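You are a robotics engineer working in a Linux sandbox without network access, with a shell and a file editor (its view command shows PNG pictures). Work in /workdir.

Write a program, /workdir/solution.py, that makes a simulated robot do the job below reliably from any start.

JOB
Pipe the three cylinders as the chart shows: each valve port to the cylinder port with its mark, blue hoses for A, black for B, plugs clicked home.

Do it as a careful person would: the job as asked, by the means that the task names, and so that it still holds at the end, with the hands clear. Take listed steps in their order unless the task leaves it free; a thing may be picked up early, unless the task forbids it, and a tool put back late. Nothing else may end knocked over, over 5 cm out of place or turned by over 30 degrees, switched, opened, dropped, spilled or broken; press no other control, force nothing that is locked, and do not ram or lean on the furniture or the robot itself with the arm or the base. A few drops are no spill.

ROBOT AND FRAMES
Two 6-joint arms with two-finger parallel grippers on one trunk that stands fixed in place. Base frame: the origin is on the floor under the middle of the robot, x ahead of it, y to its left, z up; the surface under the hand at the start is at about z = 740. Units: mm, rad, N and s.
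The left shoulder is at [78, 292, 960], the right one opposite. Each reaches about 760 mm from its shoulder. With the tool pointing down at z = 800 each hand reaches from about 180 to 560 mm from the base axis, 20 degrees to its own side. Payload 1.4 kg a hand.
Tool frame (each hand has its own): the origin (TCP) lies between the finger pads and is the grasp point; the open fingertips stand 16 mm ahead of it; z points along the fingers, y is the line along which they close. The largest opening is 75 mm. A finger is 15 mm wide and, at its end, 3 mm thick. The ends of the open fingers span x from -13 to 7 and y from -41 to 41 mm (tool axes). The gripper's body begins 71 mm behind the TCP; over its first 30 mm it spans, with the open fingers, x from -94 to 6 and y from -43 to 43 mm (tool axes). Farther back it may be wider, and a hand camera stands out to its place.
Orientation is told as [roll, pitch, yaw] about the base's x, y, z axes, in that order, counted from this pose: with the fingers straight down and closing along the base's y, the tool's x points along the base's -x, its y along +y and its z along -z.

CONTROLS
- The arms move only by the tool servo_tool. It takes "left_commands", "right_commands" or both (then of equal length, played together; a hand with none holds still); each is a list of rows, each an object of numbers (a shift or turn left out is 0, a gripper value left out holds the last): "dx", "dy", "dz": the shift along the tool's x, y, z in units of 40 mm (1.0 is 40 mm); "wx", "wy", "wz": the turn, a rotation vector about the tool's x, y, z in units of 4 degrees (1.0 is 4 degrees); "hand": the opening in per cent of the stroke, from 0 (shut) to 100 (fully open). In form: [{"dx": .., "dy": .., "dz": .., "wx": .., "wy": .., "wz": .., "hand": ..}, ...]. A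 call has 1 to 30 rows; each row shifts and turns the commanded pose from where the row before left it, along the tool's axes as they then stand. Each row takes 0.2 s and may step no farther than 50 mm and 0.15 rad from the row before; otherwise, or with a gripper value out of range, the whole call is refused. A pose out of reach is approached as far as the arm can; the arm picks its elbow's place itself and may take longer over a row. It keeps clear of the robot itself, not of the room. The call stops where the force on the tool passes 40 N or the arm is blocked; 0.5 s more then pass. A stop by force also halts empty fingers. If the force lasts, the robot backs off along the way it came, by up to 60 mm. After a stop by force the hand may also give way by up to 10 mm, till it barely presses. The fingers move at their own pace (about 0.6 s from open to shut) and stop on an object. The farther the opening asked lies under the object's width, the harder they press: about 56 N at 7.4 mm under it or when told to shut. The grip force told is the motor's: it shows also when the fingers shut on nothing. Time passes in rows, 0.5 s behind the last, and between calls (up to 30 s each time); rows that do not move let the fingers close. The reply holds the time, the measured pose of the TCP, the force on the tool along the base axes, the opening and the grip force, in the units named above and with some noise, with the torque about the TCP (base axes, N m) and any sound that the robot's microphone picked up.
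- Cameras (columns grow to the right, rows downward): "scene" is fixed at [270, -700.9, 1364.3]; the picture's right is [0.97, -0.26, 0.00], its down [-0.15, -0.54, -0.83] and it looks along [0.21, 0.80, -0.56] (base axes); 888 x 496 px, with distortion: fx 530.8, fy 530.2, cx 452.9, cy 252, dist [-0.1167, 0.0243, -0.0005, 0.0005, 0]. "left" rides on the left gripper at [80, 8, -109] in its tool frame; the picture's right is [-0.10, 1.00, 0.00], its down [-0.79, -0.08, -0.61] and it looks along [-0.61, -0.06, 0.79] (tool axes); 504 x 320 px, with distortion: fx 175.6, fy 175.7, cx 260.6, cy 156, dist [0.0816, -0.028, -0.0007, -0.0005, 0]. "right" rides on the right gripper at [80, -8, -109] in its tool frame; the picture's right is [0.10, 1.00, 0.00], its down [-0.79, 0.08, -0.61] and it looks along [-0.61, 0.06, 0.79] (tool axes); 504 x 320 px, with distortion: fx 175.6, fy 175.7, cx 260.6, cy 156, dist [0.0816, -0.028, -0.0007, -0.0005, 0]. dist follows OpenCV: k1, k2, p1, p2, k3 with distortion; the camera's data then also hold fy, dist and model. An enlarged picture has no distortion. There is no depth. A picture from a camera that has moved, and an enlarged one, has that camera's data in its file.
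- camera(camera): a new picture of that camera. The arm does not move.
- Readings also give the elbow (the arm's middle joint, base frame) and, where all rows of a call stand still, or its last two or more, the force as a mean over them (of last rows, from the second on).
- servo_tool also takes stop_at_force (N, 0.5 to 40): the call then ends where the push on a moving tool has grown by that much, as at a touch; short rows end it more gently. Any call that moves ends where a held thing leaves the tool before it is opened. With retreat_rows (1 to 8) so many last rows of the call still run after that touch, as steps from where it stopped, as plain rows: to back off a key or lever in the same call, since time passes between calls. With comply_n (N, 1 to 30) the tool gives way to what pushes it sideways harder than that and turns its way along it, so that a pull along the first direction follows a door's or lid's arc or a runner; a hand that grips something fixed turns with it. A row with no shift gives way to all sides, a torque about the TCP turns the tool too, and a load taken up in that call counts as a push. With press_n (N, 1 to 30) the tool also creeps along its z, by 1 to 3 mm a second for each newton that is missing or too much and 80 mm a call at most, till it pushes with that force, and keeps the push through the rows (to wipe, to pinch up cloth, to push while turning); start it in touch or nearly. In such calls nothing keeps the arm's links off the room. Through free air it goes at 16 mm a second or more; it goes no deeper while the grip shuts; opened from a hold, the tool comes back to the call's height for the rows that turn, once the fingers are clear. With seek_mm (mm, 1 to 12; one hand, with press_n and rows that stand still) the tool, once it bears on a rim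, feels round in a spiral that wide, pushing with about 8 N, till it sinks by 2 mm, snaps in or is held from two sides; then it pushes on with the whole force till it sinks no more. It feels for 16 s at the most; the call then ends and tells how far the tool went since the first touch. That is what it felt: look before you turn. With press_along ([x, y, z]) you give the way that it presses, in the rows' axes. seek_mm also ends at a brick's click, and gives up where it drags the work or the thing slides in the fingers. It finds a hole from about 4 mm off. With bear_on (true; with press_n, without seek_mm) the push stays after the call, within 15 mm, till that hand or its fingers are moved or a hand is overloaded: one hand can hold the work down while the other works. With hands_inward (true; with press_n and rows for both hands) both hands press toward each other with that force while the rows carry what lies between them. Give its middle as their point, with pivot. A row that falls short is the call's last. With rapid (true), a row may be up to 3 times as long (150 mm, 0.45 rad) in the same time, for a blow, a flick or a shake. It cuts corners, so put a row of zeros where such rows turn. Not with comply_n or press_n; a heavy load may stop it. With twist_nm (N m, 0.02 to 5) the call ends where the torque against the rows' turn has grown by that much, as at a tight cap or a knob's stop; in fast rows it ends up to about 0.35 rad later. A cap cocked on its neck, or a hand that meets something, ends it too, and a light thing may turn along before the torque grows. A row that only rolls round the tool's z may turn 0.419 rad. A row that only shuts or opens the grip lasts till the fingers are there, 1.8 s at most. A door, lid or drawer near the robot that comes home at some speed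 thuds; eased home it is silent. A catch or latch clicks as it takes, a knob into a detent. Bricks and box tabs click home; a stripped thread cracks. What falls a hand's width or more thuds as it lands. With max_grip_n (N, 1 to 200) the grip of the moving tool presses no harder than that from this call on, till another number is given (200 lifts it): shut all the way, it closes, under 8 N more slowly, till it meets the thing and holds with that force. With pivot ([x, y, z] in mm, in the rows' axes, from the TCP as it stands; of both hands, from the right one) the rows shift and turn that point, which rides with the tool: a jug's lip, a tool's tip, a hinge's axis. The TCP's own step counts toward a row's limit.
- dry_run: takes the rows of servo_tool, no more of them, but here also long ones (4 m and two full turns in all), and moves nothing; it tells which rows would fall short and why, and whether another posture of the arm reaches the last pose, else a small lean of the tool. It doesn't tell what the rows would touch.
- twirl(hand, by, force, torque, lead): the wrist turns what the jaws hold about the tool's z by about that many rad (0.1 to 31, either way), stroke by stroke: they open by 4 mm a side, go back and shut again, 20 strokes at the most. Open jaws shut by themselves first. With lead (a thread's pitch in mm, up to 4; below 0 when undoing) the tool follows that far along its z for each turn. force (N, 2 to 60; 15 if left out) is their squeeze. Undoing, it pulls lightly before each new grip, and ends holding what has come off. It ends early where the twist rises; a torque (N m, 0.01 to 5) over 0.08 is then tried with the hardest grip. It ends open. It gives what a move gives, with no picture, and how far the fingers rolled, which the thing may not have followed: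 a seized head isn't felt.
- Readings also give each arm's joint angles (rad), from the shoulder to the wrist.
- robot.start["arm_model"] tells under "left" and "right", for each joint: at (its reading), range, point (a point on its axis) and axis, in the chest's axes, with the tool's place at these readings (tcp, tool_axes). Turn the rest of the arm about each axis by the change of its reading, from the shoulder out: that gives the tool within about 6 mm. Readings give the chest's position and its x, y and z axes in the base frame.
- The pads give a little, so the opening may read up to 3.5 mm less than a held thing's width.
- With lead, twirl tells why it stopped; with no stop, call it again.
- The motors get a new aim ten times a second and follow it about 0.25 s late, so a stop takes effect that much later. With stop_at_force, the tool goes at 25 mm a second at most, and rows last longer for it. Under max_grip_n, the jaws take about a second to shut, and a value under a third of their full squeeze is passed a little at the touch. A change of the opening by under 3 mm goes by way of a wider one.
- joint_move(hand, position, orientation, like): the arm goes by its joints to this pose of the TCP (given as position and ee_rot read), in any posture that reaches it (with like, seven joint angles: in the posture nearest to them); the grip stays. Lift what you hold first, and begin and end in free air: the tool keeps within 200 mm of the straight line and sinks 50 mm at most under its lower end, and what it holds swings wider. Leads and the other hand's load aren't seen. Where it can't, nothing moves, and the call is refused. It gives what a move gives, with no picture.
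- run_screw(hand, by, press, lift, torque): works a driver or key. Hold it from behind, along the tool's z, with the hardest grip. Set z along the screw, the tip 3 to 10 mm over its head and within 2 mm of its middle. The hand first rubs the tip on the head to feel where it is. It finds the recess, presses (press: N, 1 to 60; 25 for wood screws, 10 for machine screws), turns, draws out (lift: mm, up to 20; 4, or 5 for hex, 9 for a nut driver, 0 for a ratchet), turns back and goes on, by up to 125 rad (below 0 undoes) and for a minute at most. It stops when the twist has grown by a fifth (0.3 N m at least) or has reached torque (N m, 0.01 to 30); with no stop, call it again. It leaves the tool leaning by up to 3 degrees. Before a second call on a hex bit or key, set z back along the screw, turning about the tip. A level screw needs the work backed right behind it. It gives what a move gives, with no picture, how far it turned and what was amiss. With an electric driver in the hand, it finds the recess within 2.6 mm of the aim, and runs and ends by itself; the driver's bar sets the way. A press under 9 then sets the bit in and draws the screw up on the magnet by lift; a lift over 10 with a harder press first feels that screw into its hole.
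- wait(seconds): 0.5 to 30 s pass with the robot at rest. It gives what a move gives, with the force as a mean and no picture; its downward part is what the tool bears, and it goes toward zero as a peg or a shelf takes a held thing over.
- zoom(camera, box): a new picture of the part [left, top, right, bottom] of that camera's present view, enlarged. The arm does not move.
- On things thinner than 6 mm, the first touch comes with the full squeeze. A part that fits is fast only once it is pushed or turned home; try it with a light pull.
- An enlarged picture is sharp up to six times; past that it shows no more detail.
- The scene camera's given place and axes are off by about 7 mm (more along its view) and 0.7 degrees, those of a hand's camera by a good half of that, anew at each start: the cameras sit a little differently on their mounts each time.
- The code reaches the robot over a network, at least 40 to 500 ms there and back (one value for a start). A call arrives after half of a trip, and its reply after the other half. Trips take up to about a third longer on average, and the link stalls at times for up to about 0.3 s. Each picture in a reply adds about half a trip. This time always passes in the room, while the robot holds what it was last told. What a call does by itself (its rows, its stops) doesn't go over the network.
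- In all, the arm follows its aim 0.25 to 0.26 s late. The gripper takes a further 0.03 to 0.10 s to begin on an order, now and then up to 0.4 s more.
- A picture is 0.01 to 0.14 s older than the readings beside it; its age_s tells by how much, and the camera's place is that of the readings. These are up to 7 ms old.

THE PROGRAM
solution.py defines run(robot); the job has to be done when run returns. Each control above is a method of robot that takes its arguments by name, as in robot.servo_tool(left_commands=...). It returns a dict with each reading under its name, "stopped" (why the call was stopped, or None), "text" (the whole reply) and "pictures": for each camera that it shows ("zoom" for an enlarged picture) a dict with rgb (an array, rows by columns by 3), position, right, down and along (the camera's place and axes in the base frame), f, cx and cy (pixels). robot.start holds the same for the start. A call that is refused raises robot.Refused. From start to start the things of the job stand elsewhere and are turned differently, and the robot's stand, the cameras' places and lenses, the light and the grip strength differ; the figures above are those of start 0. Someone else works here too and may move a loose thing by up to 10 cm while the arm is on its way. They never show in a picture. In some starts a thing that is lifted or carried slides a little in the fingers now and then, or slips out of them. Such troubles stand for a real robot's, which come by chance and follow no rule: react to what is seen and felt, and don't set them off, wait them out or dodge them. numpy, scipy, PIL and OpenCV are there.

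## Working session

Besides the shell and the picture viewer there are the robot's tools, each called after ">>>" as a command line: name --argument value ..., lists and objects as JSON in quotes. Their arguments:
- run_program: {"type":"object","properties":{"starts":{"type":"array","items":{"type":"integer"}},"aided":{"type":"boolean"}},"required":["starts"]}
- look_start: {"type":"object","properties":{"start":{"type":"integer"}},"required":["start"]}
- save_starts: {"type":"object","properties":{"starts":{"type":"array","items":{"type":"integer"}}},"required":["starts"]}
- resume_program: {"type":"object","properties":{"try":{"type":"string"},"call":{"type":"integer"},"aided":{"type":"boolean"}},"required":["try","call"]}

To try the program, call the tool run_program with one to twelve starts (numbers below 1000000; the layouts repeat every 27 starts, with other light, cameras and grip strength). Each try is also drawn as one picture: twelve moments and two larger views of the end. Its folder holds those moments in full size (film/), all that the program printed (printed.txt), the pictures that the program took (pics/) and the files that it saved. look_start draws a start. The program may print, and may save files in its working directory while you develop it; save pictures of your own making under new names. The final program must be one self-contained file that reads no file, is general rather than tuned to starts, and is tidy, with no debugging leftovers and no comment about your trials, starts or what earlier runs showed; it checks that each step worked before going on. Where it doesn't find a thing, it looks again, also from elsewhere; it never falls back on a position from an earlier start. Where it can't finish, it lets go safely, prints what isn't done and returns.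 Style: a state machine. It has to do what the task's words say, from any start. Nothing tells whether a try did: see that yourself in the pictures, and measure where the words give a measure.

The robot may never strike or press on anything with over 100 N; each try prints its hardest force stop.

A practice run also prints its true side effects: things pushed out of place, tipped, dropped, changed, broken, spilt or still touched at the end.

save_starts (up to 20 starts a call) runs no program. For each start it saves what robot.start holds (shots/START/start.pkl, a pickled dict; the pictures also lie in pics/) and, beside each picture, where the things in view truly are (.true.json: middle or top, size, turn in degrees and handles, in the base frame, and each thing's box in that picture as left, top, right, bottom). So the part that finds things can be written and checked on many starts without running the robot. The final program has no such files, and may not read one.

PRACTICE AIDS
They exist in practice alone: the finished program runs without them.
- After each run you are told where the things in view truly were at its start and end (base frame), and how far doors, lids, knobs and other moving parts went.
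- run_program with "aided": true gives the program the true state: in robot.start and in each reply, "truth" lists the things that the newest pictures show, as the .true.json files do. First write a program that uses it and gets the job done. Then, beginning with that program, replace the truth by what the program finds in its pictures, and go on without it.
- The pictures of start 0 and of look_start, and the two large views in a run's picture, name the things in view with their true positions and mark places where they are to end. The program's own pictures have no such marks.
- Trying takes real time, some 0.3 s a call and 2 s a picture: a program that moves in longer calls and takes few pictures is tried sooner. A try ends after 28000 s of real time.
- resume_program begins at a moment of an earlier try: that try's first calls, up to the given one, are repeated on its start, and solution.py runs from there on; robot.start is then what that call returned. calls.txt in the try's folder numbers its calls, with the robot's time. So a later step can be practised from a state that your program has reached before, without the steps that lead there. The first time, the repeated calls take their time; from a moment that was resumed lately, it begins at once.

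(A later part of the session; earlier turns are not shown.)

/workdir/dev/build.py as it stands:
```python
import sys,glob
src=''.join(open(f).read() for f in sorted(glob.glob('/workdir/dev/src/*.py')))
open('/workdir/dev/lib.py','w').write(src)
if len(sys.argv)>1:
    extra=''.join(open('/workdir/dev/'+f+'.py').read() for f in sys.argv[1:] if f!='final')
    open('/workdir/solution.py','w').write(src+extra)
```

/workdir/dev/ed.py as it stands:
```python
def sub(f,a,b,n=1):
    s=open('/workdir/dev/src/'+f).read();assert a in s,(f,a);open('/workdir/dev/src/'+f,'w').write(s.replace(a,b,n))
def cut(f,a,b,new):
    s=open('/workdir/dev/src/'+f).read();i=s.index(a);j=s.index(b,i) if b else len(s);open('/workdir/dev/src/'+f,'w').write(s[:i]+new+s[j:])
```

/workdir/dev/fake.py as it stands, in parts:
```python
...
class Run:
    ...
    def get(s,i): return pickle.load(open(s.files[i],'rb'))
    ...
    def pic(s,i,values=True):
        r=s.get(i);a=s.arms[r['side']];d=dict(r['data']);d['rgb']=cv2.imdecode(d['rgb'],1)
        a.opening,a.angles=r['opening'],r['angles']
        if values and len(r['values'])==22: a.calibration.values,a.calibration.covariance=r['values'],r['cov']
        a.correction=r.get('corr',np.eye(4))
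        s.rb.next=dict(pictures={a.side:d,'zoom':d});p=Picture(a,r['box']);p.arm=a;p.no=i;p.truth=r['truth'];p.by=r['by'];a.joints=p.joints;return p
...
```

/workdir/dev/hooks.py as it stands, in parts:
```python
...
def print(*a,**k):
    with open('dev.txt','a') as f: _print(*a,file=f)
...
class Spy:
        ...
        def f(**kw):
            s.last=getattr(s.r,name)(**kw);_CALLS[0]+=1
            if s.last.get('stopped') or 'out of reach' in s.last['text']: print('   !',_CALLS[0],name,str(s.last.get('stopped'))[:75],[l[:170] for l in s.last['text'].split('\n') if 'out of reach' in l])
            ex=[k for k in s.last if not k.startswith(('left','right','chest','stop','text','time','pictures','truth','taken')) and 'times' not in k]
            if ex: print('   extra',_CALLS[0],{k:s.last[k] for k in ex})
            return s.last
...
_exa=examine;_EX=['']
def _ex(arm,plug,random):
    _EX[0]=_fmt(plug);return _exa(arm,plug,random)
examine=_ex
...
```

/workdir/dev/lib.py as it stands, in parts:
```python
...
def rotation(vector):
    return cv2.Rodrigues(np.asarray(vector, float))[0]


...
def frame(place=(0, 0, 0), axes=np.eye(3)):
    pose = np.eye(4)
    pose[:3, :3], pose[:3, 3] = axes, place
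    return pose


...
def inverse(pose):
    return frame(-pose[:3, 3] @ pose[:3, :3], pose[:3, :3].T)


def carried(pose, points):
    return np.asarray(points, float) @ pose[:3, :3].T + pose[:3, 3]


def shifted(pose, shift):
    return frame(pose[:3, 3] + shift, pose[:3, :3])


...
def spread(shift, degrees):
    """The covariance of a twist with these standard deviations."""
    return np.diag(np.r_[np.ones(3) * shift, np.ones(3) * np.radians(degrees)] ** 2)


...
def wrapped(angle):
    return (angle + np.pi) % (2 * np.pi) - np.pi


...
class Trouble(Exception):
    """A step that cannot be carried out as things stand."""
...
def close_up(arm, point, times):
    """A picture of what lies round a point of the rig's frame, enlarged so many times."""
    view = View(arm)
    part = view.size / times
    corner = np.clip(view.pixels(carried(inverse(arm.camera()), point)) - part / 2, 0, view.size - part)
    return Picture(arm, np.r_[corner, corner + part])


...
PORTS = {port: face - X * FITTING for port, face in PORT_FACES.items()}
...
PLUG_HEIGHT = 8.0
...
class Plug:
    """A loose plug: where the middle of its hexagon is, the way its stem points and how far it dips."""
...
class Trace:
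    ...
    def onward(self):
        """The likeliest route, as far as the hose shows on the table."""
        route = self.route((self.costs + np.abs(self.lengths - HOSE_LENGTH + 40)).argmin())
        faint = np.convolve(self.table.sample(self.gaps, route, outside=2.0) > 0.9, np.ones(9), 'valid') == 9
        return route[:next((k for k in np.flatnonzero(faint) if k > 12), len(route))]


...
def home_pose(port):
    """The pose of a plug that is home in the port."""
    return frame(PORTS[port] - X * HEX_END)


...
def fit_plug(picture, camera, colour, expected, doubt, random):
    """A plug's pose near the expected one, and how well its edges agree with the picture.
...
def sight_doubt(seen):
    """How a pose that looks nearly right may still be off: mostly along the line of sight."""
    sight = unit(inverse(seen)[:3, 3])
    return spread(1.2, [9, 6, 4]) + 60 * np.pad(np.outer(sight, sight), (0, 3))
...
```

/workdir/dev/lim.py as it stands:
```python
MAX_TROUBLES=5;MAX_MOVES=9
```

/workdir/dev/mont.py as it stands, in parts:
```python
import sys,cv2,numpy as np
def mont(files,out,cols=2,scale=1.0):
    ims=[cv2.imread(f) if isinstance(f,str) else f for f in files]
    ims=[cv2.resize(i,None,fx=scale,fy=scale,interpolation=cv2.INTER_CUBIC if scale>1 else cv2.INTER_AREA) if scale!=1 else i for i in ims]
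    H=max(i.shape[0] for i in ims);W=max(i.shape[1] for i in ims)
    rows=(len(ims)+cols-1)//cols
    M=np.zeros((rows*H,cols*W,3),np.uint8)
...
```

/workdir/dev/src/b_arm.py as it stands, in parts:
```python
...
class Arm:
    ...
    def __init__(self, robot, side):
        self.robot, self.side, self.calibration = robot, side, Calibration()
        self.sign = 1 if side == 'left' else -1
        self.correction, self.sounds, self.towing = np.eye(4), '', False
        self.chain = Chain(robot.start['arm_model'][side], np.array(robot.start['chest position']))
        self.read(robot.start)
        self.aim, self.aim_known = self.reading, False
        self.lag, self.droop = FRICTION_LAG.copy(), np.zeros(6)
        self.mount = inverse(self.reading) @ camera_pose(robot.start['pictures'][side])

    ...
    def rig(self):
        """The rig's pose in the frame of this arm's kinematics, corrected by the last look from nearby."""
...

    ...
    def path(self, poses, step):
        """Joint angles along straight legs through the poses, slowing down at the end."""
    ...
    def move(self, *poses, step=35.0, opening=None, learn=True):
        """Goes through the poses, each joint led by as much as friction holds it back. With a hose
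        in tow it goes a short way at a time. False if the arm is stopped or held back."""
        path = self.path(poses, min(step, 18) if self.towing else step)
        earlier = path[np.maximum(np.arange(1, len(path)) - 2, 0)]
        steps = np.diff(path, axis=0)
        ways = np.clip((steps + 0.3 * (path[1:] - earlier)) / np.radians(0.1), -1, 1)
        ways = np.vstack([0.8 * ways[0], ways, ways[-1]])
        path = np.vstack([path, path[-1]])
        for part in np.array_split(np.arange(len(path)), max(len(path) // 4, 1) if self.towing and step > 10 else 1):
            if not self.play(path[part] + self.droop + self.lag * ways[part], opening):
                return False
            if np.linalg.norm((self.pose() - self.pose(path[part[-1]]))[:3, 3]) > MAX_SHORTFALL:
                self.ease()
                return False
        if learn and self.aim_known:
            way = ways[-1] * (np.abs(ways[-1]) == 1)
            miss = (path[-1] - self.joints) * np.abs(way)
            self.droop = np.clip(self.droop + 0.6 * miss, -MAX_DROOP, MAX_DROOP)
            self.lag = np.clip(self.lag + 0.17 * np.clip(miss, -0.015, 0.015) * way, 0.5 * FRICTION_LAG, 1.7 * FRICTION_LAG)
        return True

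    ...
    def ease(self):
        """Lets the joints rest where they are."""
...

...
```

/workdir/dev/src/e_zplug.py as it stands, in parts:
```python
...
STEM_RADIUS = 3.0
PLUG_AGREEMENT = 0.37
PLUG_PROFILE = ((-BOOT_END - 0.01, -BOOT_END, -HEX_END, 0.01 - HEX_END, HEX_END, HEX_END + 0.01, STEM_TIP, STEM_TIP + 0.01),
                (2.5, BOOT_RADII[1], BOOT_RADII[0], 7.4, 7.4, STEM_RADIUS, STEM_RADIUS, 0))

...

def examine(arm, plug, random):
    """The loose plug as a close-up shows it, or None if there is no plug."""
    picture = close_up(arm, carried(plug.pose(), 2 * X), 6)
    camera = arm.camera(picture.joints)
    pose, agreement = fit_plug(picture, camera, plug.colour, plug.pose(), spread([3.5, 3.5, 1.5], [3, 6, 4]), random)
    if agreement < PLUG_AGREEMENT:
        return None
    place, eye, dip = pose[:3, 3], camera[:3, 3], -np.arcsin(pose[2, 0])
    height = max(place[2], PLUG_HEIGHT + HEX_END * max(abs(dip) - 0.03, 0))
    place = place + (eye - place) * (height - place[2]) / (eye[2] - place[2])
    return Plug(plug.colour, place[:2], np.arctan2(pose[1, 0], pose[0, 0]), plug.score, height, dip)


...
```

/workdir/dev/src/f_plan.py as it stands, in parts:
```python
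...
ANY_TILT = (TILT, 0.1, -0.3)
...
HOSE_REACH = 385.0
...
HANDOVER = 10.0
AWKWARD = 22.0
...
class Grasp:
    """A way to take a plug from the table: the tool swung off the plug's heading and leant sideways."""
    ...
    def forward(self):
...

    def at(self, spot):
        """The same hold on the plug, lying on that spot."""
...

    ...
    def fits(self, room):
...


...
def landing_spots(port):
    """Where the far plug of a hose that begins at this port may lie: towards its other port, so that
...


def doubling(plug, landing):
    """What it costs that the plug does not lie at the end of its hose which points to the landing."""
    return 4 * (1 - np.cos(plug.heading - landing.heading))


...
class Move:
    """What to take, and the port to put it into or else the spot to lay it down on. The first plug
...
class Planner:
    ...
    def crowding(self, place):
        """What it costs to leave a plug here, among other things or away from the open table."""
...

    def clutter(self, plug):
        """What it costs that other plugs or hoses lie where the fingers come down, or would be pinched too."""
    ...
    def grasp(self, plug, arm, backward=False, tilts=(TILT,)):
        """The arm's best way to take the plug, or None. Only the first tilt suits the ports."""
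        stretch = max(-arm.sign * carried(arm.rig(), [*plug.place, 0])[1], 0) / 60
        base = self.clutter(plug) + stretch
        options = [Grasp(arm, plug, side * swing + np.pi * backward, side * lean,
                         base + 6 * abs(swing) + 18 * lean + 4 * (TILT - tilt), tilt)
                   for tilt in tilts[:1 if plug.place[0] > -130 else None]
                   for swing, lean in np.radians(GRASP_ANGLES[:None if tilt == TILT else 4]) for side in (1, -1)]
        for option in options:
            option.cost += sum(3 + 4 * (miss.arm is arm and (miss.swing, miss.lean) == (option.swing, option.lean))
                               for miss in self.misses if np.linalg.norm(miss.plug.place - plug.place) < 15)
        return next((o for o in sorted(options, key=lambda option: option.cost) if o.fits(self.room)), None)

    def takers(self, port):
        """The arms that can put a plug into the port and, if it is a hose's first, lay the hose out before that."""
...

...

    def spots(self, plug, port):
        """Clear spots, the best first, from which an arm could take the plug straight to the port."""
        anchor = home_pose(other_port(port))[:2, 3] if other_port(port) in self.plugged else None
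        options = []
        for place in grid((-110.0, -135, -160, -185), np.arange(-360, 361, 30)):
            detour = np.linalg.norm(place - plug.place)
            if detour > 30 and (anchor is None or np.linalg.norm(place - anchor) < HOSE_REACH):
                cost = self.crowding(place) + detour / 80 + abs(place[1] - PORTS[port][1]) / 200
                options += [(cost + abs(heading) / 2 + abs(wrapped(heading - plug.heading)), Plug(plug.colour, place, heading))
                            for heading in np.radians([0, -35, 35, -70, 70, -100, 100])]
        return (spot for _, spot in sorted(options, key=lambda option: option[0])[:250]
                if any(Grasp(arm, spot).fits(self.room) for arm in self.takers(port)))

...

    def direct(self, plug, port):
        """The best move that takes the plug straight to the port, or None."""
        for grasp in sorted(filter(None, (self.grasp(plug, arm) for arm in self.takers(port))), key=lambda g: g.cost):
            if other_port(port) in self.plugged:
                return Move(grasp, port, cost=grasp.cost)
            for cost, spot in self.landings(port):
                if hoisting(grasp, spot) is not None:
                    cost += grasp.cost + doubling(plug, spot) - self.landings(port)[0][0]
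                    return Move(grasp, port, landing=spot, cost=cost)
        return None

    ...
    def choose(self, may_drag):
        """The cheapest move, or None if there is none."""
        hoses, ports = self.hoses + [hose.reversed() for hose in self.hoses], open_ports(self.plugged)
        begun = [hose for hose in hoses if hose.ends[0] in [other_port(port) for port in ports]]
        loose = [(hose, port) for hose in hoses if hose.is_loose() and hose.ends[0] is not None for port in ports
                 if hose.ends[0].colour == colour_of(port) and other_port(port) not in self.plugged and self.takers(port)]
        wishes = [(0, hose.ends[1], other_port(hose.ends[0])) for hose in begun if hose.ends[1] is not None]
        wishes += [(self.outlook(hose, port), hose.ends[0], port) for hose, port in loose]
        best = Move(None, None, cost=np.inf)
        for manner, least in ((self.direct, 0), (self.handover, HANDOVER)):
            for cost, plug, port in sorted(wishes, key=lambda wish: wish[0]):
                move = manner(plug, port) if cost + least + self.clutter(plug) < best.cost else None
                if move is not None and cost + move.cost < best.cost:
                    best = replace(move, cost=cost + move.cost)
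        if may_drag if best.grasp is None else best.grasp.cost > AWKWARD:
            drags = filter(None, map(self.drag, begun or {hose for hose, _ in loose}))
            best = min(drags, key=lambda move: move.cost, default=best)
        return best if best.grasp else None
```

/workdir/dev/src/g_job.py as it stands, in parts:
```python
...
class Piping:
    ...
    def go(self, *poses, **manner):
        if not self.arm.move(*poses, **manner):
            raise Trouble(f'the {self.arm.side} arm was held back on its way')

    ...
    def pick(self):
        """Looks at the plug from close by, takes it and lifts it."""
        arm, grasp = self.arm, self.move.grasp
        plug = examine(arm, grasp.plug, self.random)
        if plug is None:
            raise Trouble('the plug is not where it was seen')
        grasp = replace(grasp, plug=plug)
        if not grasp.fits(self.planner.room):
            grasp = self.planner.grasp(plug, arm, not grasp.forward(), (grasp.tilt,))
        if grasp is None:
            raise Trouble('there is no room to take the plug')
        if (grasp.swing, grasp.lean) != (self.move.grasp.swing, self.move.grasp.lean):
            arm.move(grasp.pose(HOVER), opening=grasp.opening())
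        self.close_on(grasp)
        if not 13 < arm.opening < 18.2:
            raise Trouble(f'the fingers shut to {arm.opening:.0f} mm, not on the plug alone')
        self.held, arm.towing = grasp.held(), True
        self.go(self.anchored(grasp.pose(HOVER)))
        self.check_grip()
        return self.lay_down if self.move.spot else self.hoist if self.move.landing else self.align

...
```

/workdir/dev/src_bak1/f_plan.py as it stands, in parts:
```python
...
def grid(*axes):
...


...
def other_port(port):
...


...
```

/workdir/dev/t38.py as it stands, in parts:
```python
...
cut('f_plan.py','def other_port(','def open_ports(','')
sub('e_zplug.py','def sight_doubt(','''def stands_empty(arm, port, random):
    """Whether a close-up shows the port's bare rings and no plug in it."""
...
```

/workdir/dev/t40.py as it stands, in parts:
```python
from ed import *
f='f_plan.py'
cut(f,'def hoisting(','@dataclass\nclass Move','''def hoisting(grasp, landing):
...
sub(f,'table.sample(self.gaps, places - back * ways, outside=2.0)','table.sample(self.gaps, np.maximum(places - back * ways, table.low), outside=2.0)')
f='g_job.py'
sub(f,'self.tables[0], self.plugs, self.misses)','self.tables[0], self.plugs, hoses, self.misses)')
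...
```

View /workdir/v/a.png

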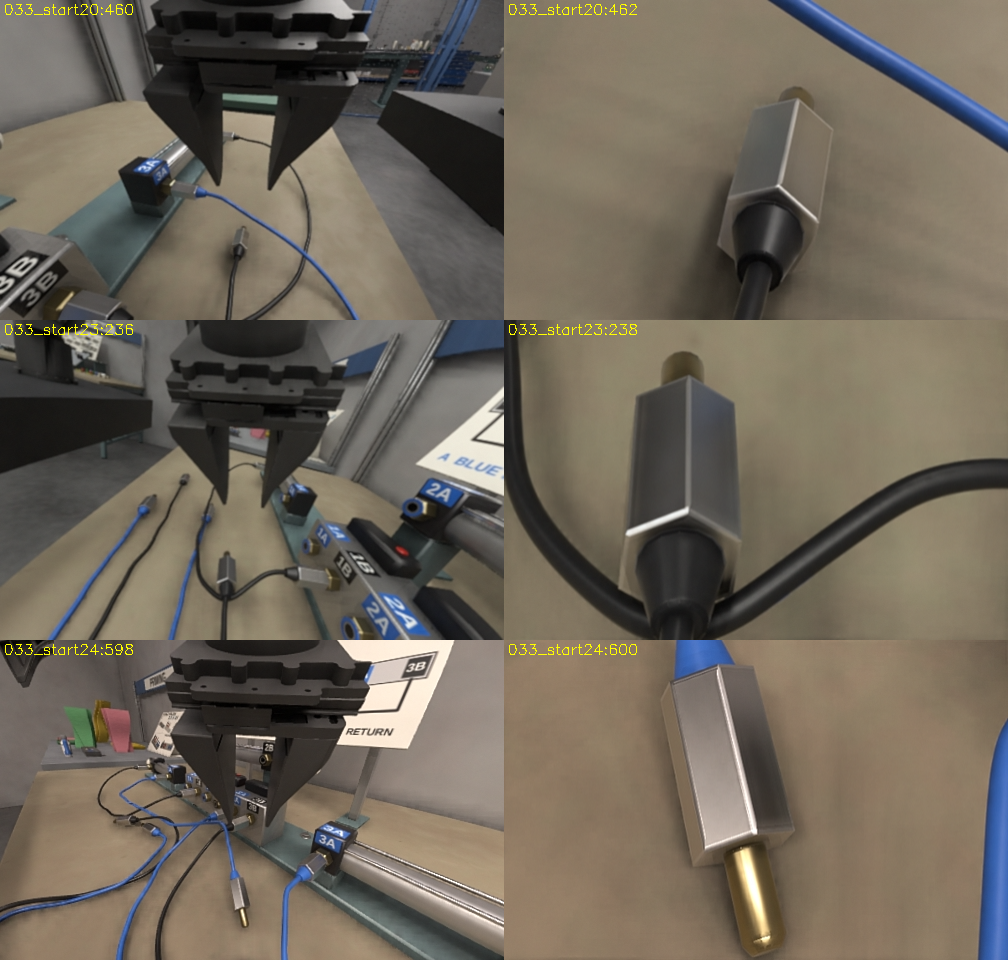

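```bash
cd /workdir/dev; cat > t52.py <<'E'
from fake import *
import time
rnd=np.random.default_rng(0)
for run,no in (('033_start20',462),('033_start23',238),('033_start23',272),('033_start24',600),('033_start24',631)):
    R=Run(run);f=R.get(no+1);p=R.pic(no);cam=f['camera'];E=f['expected'];print(run,no,E[:3,3])
    for h,dip in ((12,0),(25,0),(10,.4),(10,-.3),(20,.4)):
        t=time.time();ex=shifted(E,h*Z)@frame(axes=rotation(Y*dip))
        pose,ag=fit_plug(p,cam,f['colour'],ex,spread([6,6,6],[3,8,6]),rnd)
        print('  ',h,dip,'%.2f'%ag,pose[:3,3],'dip %.0f'%np.degrees(-np.arcsin(pose[2,0])),'%.1fs'%(time.time()-t))
E
python3 t52.py
```

```text
033_start20 462 [ -87.56 -182.18   10.85]
   12 0 0.50 [ -92.44 -181.14   11.4 ] dip 15 1.3s
   25 0 0.38 [ -94.34 -173.6    22.04] dip 17 1.2s
   10 0.4 0.40 [ -92.29 -181.72    5.91] dip 24 1.2s
   10 -0.3 0.47 [ -93.01 -179.9    13.04] dip 16 1.3s
   20 0.4 0.26 [ -96.56 -179.44   28.87] dip 35 1.2s
033_start23 238 [-75.96  82.59   8.  ]
   12 0 0.58 [-94.53  59.62  33.85] dip 8 1.3s
   25 0 0.39 [-93.68  61.18  28.99] dip 14 1.1s
   10 0.4 0.28 [-90.74  70.86  14.4 ] dip 19 1.3s
   10 -0.3 0.48 [-93.61  64.25  28.6 ] dip 4 1.2s
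   20 0.4 0.23 [-90.9   66.39  33.25] dip 33 1.2s
033_start23 272 [-75.91  83.44   8.  ]
   12 0 0.34 [-91.58  64.53  27.49] dip 3 1.2s
   25 0 0.30 [-89.1   67.82  24.28] dip 2 1.1s
   10 0.4 0.50 [-94.29  58.67  34.63] dip 8 1.2s
   10 -0.3 0.35 [-89.89  67.81  23.35] dip 0 1.2s
   20 0.4 0.30 [-87.25  66.51  16.5 ] dip 21 1.3s
033_start24 600 [ -72.7  -161.11    8.  ]
   12 0 0.26 [ -73.9  -158.99    6.88] dip 5 0.9s
   25 0 0.16 [ -64.82 -143.98   22.9 ] dip 7 0.6s
   10 0.4 0.42 [ -86.01 -168.17   27.35] dip 12 0.9s
   10 -0.3 0.38 [ -77.38 -150.36   11.96] dip -35 0.9s
   20 0.4 0.25 [ -79.02 -163.73   20.31] dip 21 0.8s
033_start24 631 [ -71.89 -161.84    8.  ]
   12 0 0.25 [ -81.81 -161.56   22.52] dip -16 0.9s
   25 0 0.29 [ -74.43 -159.83   14.57] dip 26 0.7s
   10 0.4 0.27 [ -73.36 -159.05   13.79] dip 29 0.9s
   10 -0.3 0.24 [ -79.7  -157.7    18.13] dip -17 0.9s
   20 0.4 0.21 [ -77.85 -164.98   20.54] dip 19 0.8s
```

```bash
cd /workdir/dev; cat > t52.py <<'E'
from fake import *
import time,re
from multiprocessing import Pool
jobs=[]
for d in sorted(glob.glob('/workdir/runs/03[0-3]*')):
    for l in open(d+'/dev.txt'):
        w=l.split()
        if l.startswith('   fit pick') and float(w[3])<0.5: jobs.append((d.split('/')[-1],int(w[2])))
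def job(a):
    run,no=a;rnd=np.random.default_rng(0)
    R=Run(run);f=R.get(no+1);p=R.pic(no);cam=f['camera'];E=f['expected'];best=(f['pose'],f['score']);seq=[]
    for k in range(8):
        if best[1]>0.52: break
        if k%2==0: r=fit_plug(p,cam,f['colour'],shifted(E,12*Z)@frame(axes=rotation(Y*0.15)),spread([7,7,7],[3,10,6]),rnd)
        else: r=fit_plug(p,cam,f['colour'],last[0],4*sight_doubt(inverse(cam)@last[0])*np.outer(*[[1,1,1,.2,.6,.6]]*2),rnd)
        last=r;best=max(best,r,key=lambda x:x[1]);seq.append(r[1])
    return '%s %d %.2f %s -> %s %s dip %.0f'%(run,no,f['score'],f['pose'][:3,3].round(0),np.array(seq),best[0][:3,3].round(0),np.degrees(-np.arcsin(best[0][2,0])))
for s in Pool(4).map(job,jobs): print(s)
E
OMP_NUM_THREADS=1 python3 t52.py; nproc
```

```text
031_start14 60 0.49 [ -44. -185.    2.] -> [0.54] [ -44. -182.    5.] dip 1
033_start16 151 0.49 [ -25. -227.    4.] -> [0.52 0.49 0.47 0.49 0.51 0.49 0.5  0.49] [ -27. -225.    6.] dip 0
033_start17 433 0.47 [-118. -175.    3.] -> [0.47 0.47 0.47 0.47 0.37 0.47 0.47 0.47] [-117. -175.    4.] dip -1
033_start18 58 0.48 [ -78. -340.    5.] -> [0.49 0.49 0.5  0.49 0.49 0.49 0.49 0.49] [ -78. -338.    7.] dip 1
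033_start20 462 0.37 [ -93. -183.    9.] -> [0.49 0.64] [ -92. -181.    9.] dip 21
033_start23 238 0.35 [-90.  78.  14.] -> [0.61] [-95.  59.  34.] dip 8
033_start23 272 0.34 [-82.  74.   8.] -> [0.35 0.53] [-95.  58.  36.] dip 9
033_start23 417 0.48 [-39. 347.   8.] -> [0.48 0.47 0.48 0.47 0.5  0.48 0.49 0.48] [-41. 346.   9.] dip 2
033_start24 600 0.25 [ -75. -156.   11.] -> [0.35 0.51 0.47 0.51 0.29 0.43 0.26 0.41] [ -76. -157.   13.] dip 27
033_start24 631 0.23 [ -73. -160.    3.] -> [0.24 0.24 0.39 0.46 0.27 0.45 0.25 0.46] [ -75. -156.   12.] dip 27
2
```

```bash
cd /workdir/dev; cat > /tmp/e.py <<'E'
import sys;sys.path.insert(0,'/workdir/dev')
from ed import *
cut('e_zplug.py','def examine(','    place, eye, dip','''def examine(arm, plug, random, rounds=1):
    """The loose plug as a close-up shows it, or None if there is no plug. One that does not show
    well where it was expected is sought higher up and more aslant, for so many rounds."""
    picture = close_up(arm, carried(plug.pose(), 2 * X), 6)
    camera, raised = arm.camera(picture.joints), replace(plug, height=PLUG_HEIGHT + 12, dip=0.15).pose()
    pose, agreement = fit_plug(picture, camera, plug.colour, plug.pose(), spread([3.5, 3.5, 1.5], [3, 6, 4]), random)
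    for _ in range(rounds):
        if agreement < GOOD_AGREEMENT:
            rough = fit_plug(picture, camera, plug.colour, raised, spread(7, [3, 10, 6]), random)[0]
            fit = fit_plug(picture, camera, plug.colour, rough, 2 * sight_doubt(inverse(camera) @ rough), random)
            if fit[1] > GOOD_AGREEMENT:
                pose, agreement = fit
    if agreement < PLUG_AGREEMENT:
        return None
''')
sub('e_zplug.py',"PLUG_AGREEMENT = 0.37\n","PLUG_AGREEMENT = 0.37\nGOOD_AGREEMENT = 0.44\n")
sub('g_job.py',"plug = examine(arm, grasp.plug, self.random)","plug = examine(arm, grasp.plug, self.random, rounds=4)")
# handover cost includes what follows
sub('f_plan.py','''        stretch = max(-arm.sign * carried(arm.rig(), [*plug.place, 0])[1], 0) / 60
        base = self.clutter(plug) + stretch
''','''        base = self.clutter(plug) + stretch(arm, plug.place)
''')
sub('f_plan.py','''def doubling(plug, landing):''','''def stretch(arm, place):
    """What it costs that the arm has to reach over to the other side."""
    return max(-arm.sign * carried(arm.rig(), [*place, 0])[1], 0) / 60


def doubling(plug, landing):''')
cut('f_plan.py','    def spots(self','    def direct(','''    def onward(self, spot, port):
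        """Roughly what it costs to take a plug from this spot to the port."""
        first = other_port(port) not in self.plugged
        reach = min((stretch(arm, spot.place) for arm in self.takers(port)), default=0)
        return reach + first * doubling(spot, landing_spots(port)[0])

    def spots(self, plug, port):
        """Clear spots, the best first, from which an arm could take the plug straight to the port."""
        anchor = home_pose(other_port(port))[:2, 3] if other_port(port) in self.plugged else None
        options = []
        for place in grid((-110.0, -135, -160, -185), np.arange(-360, 361, 30)):
            detour = np.linalg.norm(place - plug.place)
            if detour > 30 and (anchor is None or np.linalg.norm(place - anchor) < HOSE_REACH):
                cost = self.crowding(place) + detour / 80 + abs(place[1] - PORTS[port][1]) / 200
                spots = [Plug(plug.colour, place, heading) for heading in np.radians([0, -35, 35, -70, 70, -100, 100])]
                options += [(cost + abs(spot.heading) / 2 + abs(wrapped(spot.heading - plug.heading))
                             + self.onward(spot, port) / 4, spot) for spot in spots]
        return (spot for _, spot in sorted(options, key=lambda option: option[0])[:250]
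                if any(Grasp(arm, spot).fits(self.room) for arm in self.takers(port)))

    def handover(self, plug, port, grasps=None):
        """A move that lays the plug down where an arm can take it on to the port, or None."""
        grasps = grasps or [self.grasp(plug, arm, backward, ANY_TILT) for backward in (False, True) for arm in self.arms]
        grasps = sorted(filter(None, grasps), key=lambda grasp: grasp.cost + 5 * (not grasp.forward()))
        for spot in self.spots(plug, port) if grasps else ():
            for grasp in grasps:
                if grasp.at(spot).fits(self.room):
                    return Move(grasp, port, spot, cost=HANDOVER + grasp.cost + self.onward(spot, port))
        return None

''')
sub('f_plan.py','''        if may_drag if best.grasp is None else best.grasp.cost > AWKWARD:
''','''        if may_drag if best.grasp is None else best.grasp.cost > AWKWARD and (self.misses or not begun):
''')
sub('b_arm.py',"self.correction, self.sounds, self.towing = np.eye(4), '', False","self.correction, self.sounds, self.towing, self.hindrance = np.eye(4), '', False, None")
sub('b_arm.py','''                self.aim, self.aim_known = self.reading, False
                return False''','''                self.aim, self.aim_known, self.hindrance = self.reading, False, reply['stopped'] or 'out of reach'
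                return False''')
sub('b_arm.py','''                self.ease()
                return False''','''                self.ease()
                self.hindrance = 'held back'
                return False''')
sub('g_job.py',"raise Trouble(f'the {self.arm.side} arm was held back on its way')","raise Trouble(f'the {self.arm.side} arm did not get there: {self.arm.hindrance}')")
E
python3 /tmp/e.py; sed -i 's/^def _ex(arm,plug,random):/def _ex(arm,plug,random,**k):/; s/return _exa(arm,plug,random)/return _exa(arm,plug,random,**k)/' hooks.py; python3 build.py; python3 pw.py 033_start19:317 033_start21:331 033_start24:296 033_start23:194 033_start19:190 033_start20:220 033_start21:164 033_start18:150 2>&1 | cut -c1-170; grep -h "^   ! " ../runs/033*/dev.txt | grep -v "hand on something\|was blocked" | cut -c1-150 | head
```

```text
033_start19:317
  -> bla(-139,343,79) v2B r sw0 t30 gc11 bla(-180,-384,-90) c26 3s
033_start21:331
  -> bla(-157,358,87) v2B r sw0 t30 gc3 bla(-180,-384,-90) c19 3s
033_start24:296
  -> blu(-200,173,91) v1A r sw0 t30 gc2 blu(-185,270,70) c70 6s
033_start23:194
  -> bla(-80,225,90) v3B r sw0 t30 gc11 bla(-105,-460,-90) c50 6s
033_start19:190
  -> bla(-113,421,92) c1B l sw0 t30 gc0  c0 0s
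033_start20:220
  -> blu(-218,128,94) v1A l sw-12 t6 gc3 blu(-185,300,100) c33 3s
033_start21:164
  -> blu(-132,156,90) v1A r sw0 t30 gc0 blu(-110,60,35) c32 4s
033_start18:150
  -> bla(-83,-443,-81) v3B r sw0 t30 gc0 bla(-160,-460,-90) c40 6s
   ! 417 servo_tool stopped in row 2 (right hand): the held thing left the tool; the commanded  []
   ! 692 servo_tool stopped in row 1 (right hand): the held thing left the tool; the commanded  []
   ! 110 servo_tool stopped in row 1 (right hand): the held thing left the tool; the commanded  []
   ! 768 servo_tool None ["right hand out of reach, approached as far as the arm can: row 4 (row 4: the arm would meet the robot's body; short by 17.0
```

View /workdir/v/a.png

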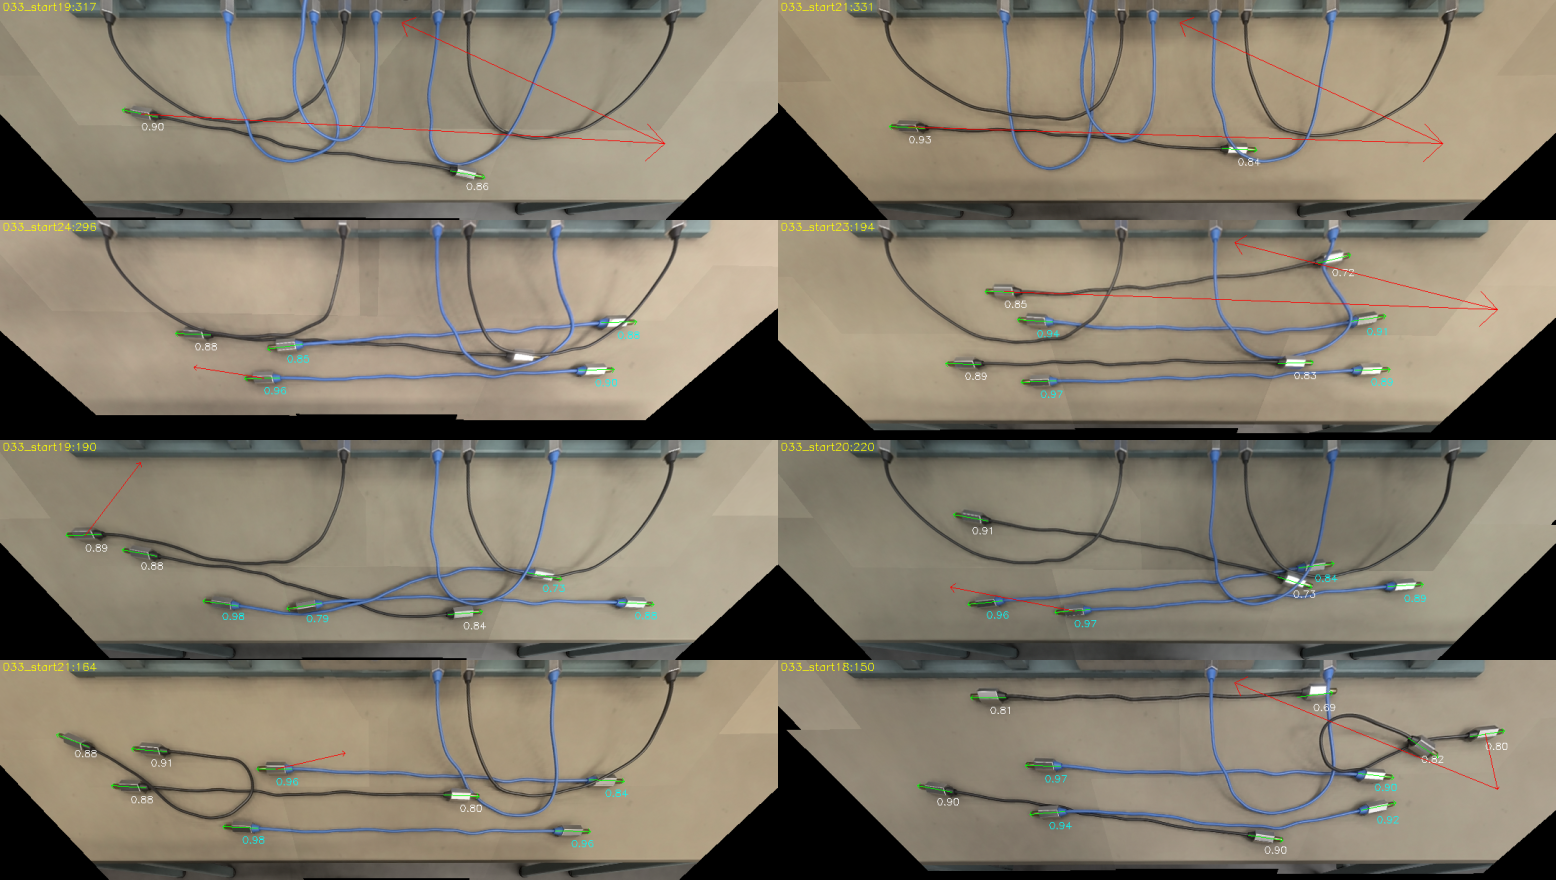

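```bash
cd /workdir/dev; cat > /tmp/e.py <<'E'
import sys;sys.path.insert(0,'/workdir/dev')
from ed import *
sub('f_plan.py',"return max(-arm.sign * carried(arm.rig(), [*place, 0])[1], 0) / 60","return max(-arm.sign * (place[1] + arm.calibration.values[1]), 0) / 60")
E
python3 /tmp/e.py; echo "MAX_TROUBLES=8;MAX_MOVES=14" > lim.py; python3 build.py hooks lim; python3 -m pyflakes lib.py 2>&1 | head; python3 pw.py 033_start24:296
```

```text
python3.13: No module named pyflakes
033_start24:296
  -> blu(-200,173,91) v1A r sw0 t30 gc2 blu(-185,270,70) c70 4s
```

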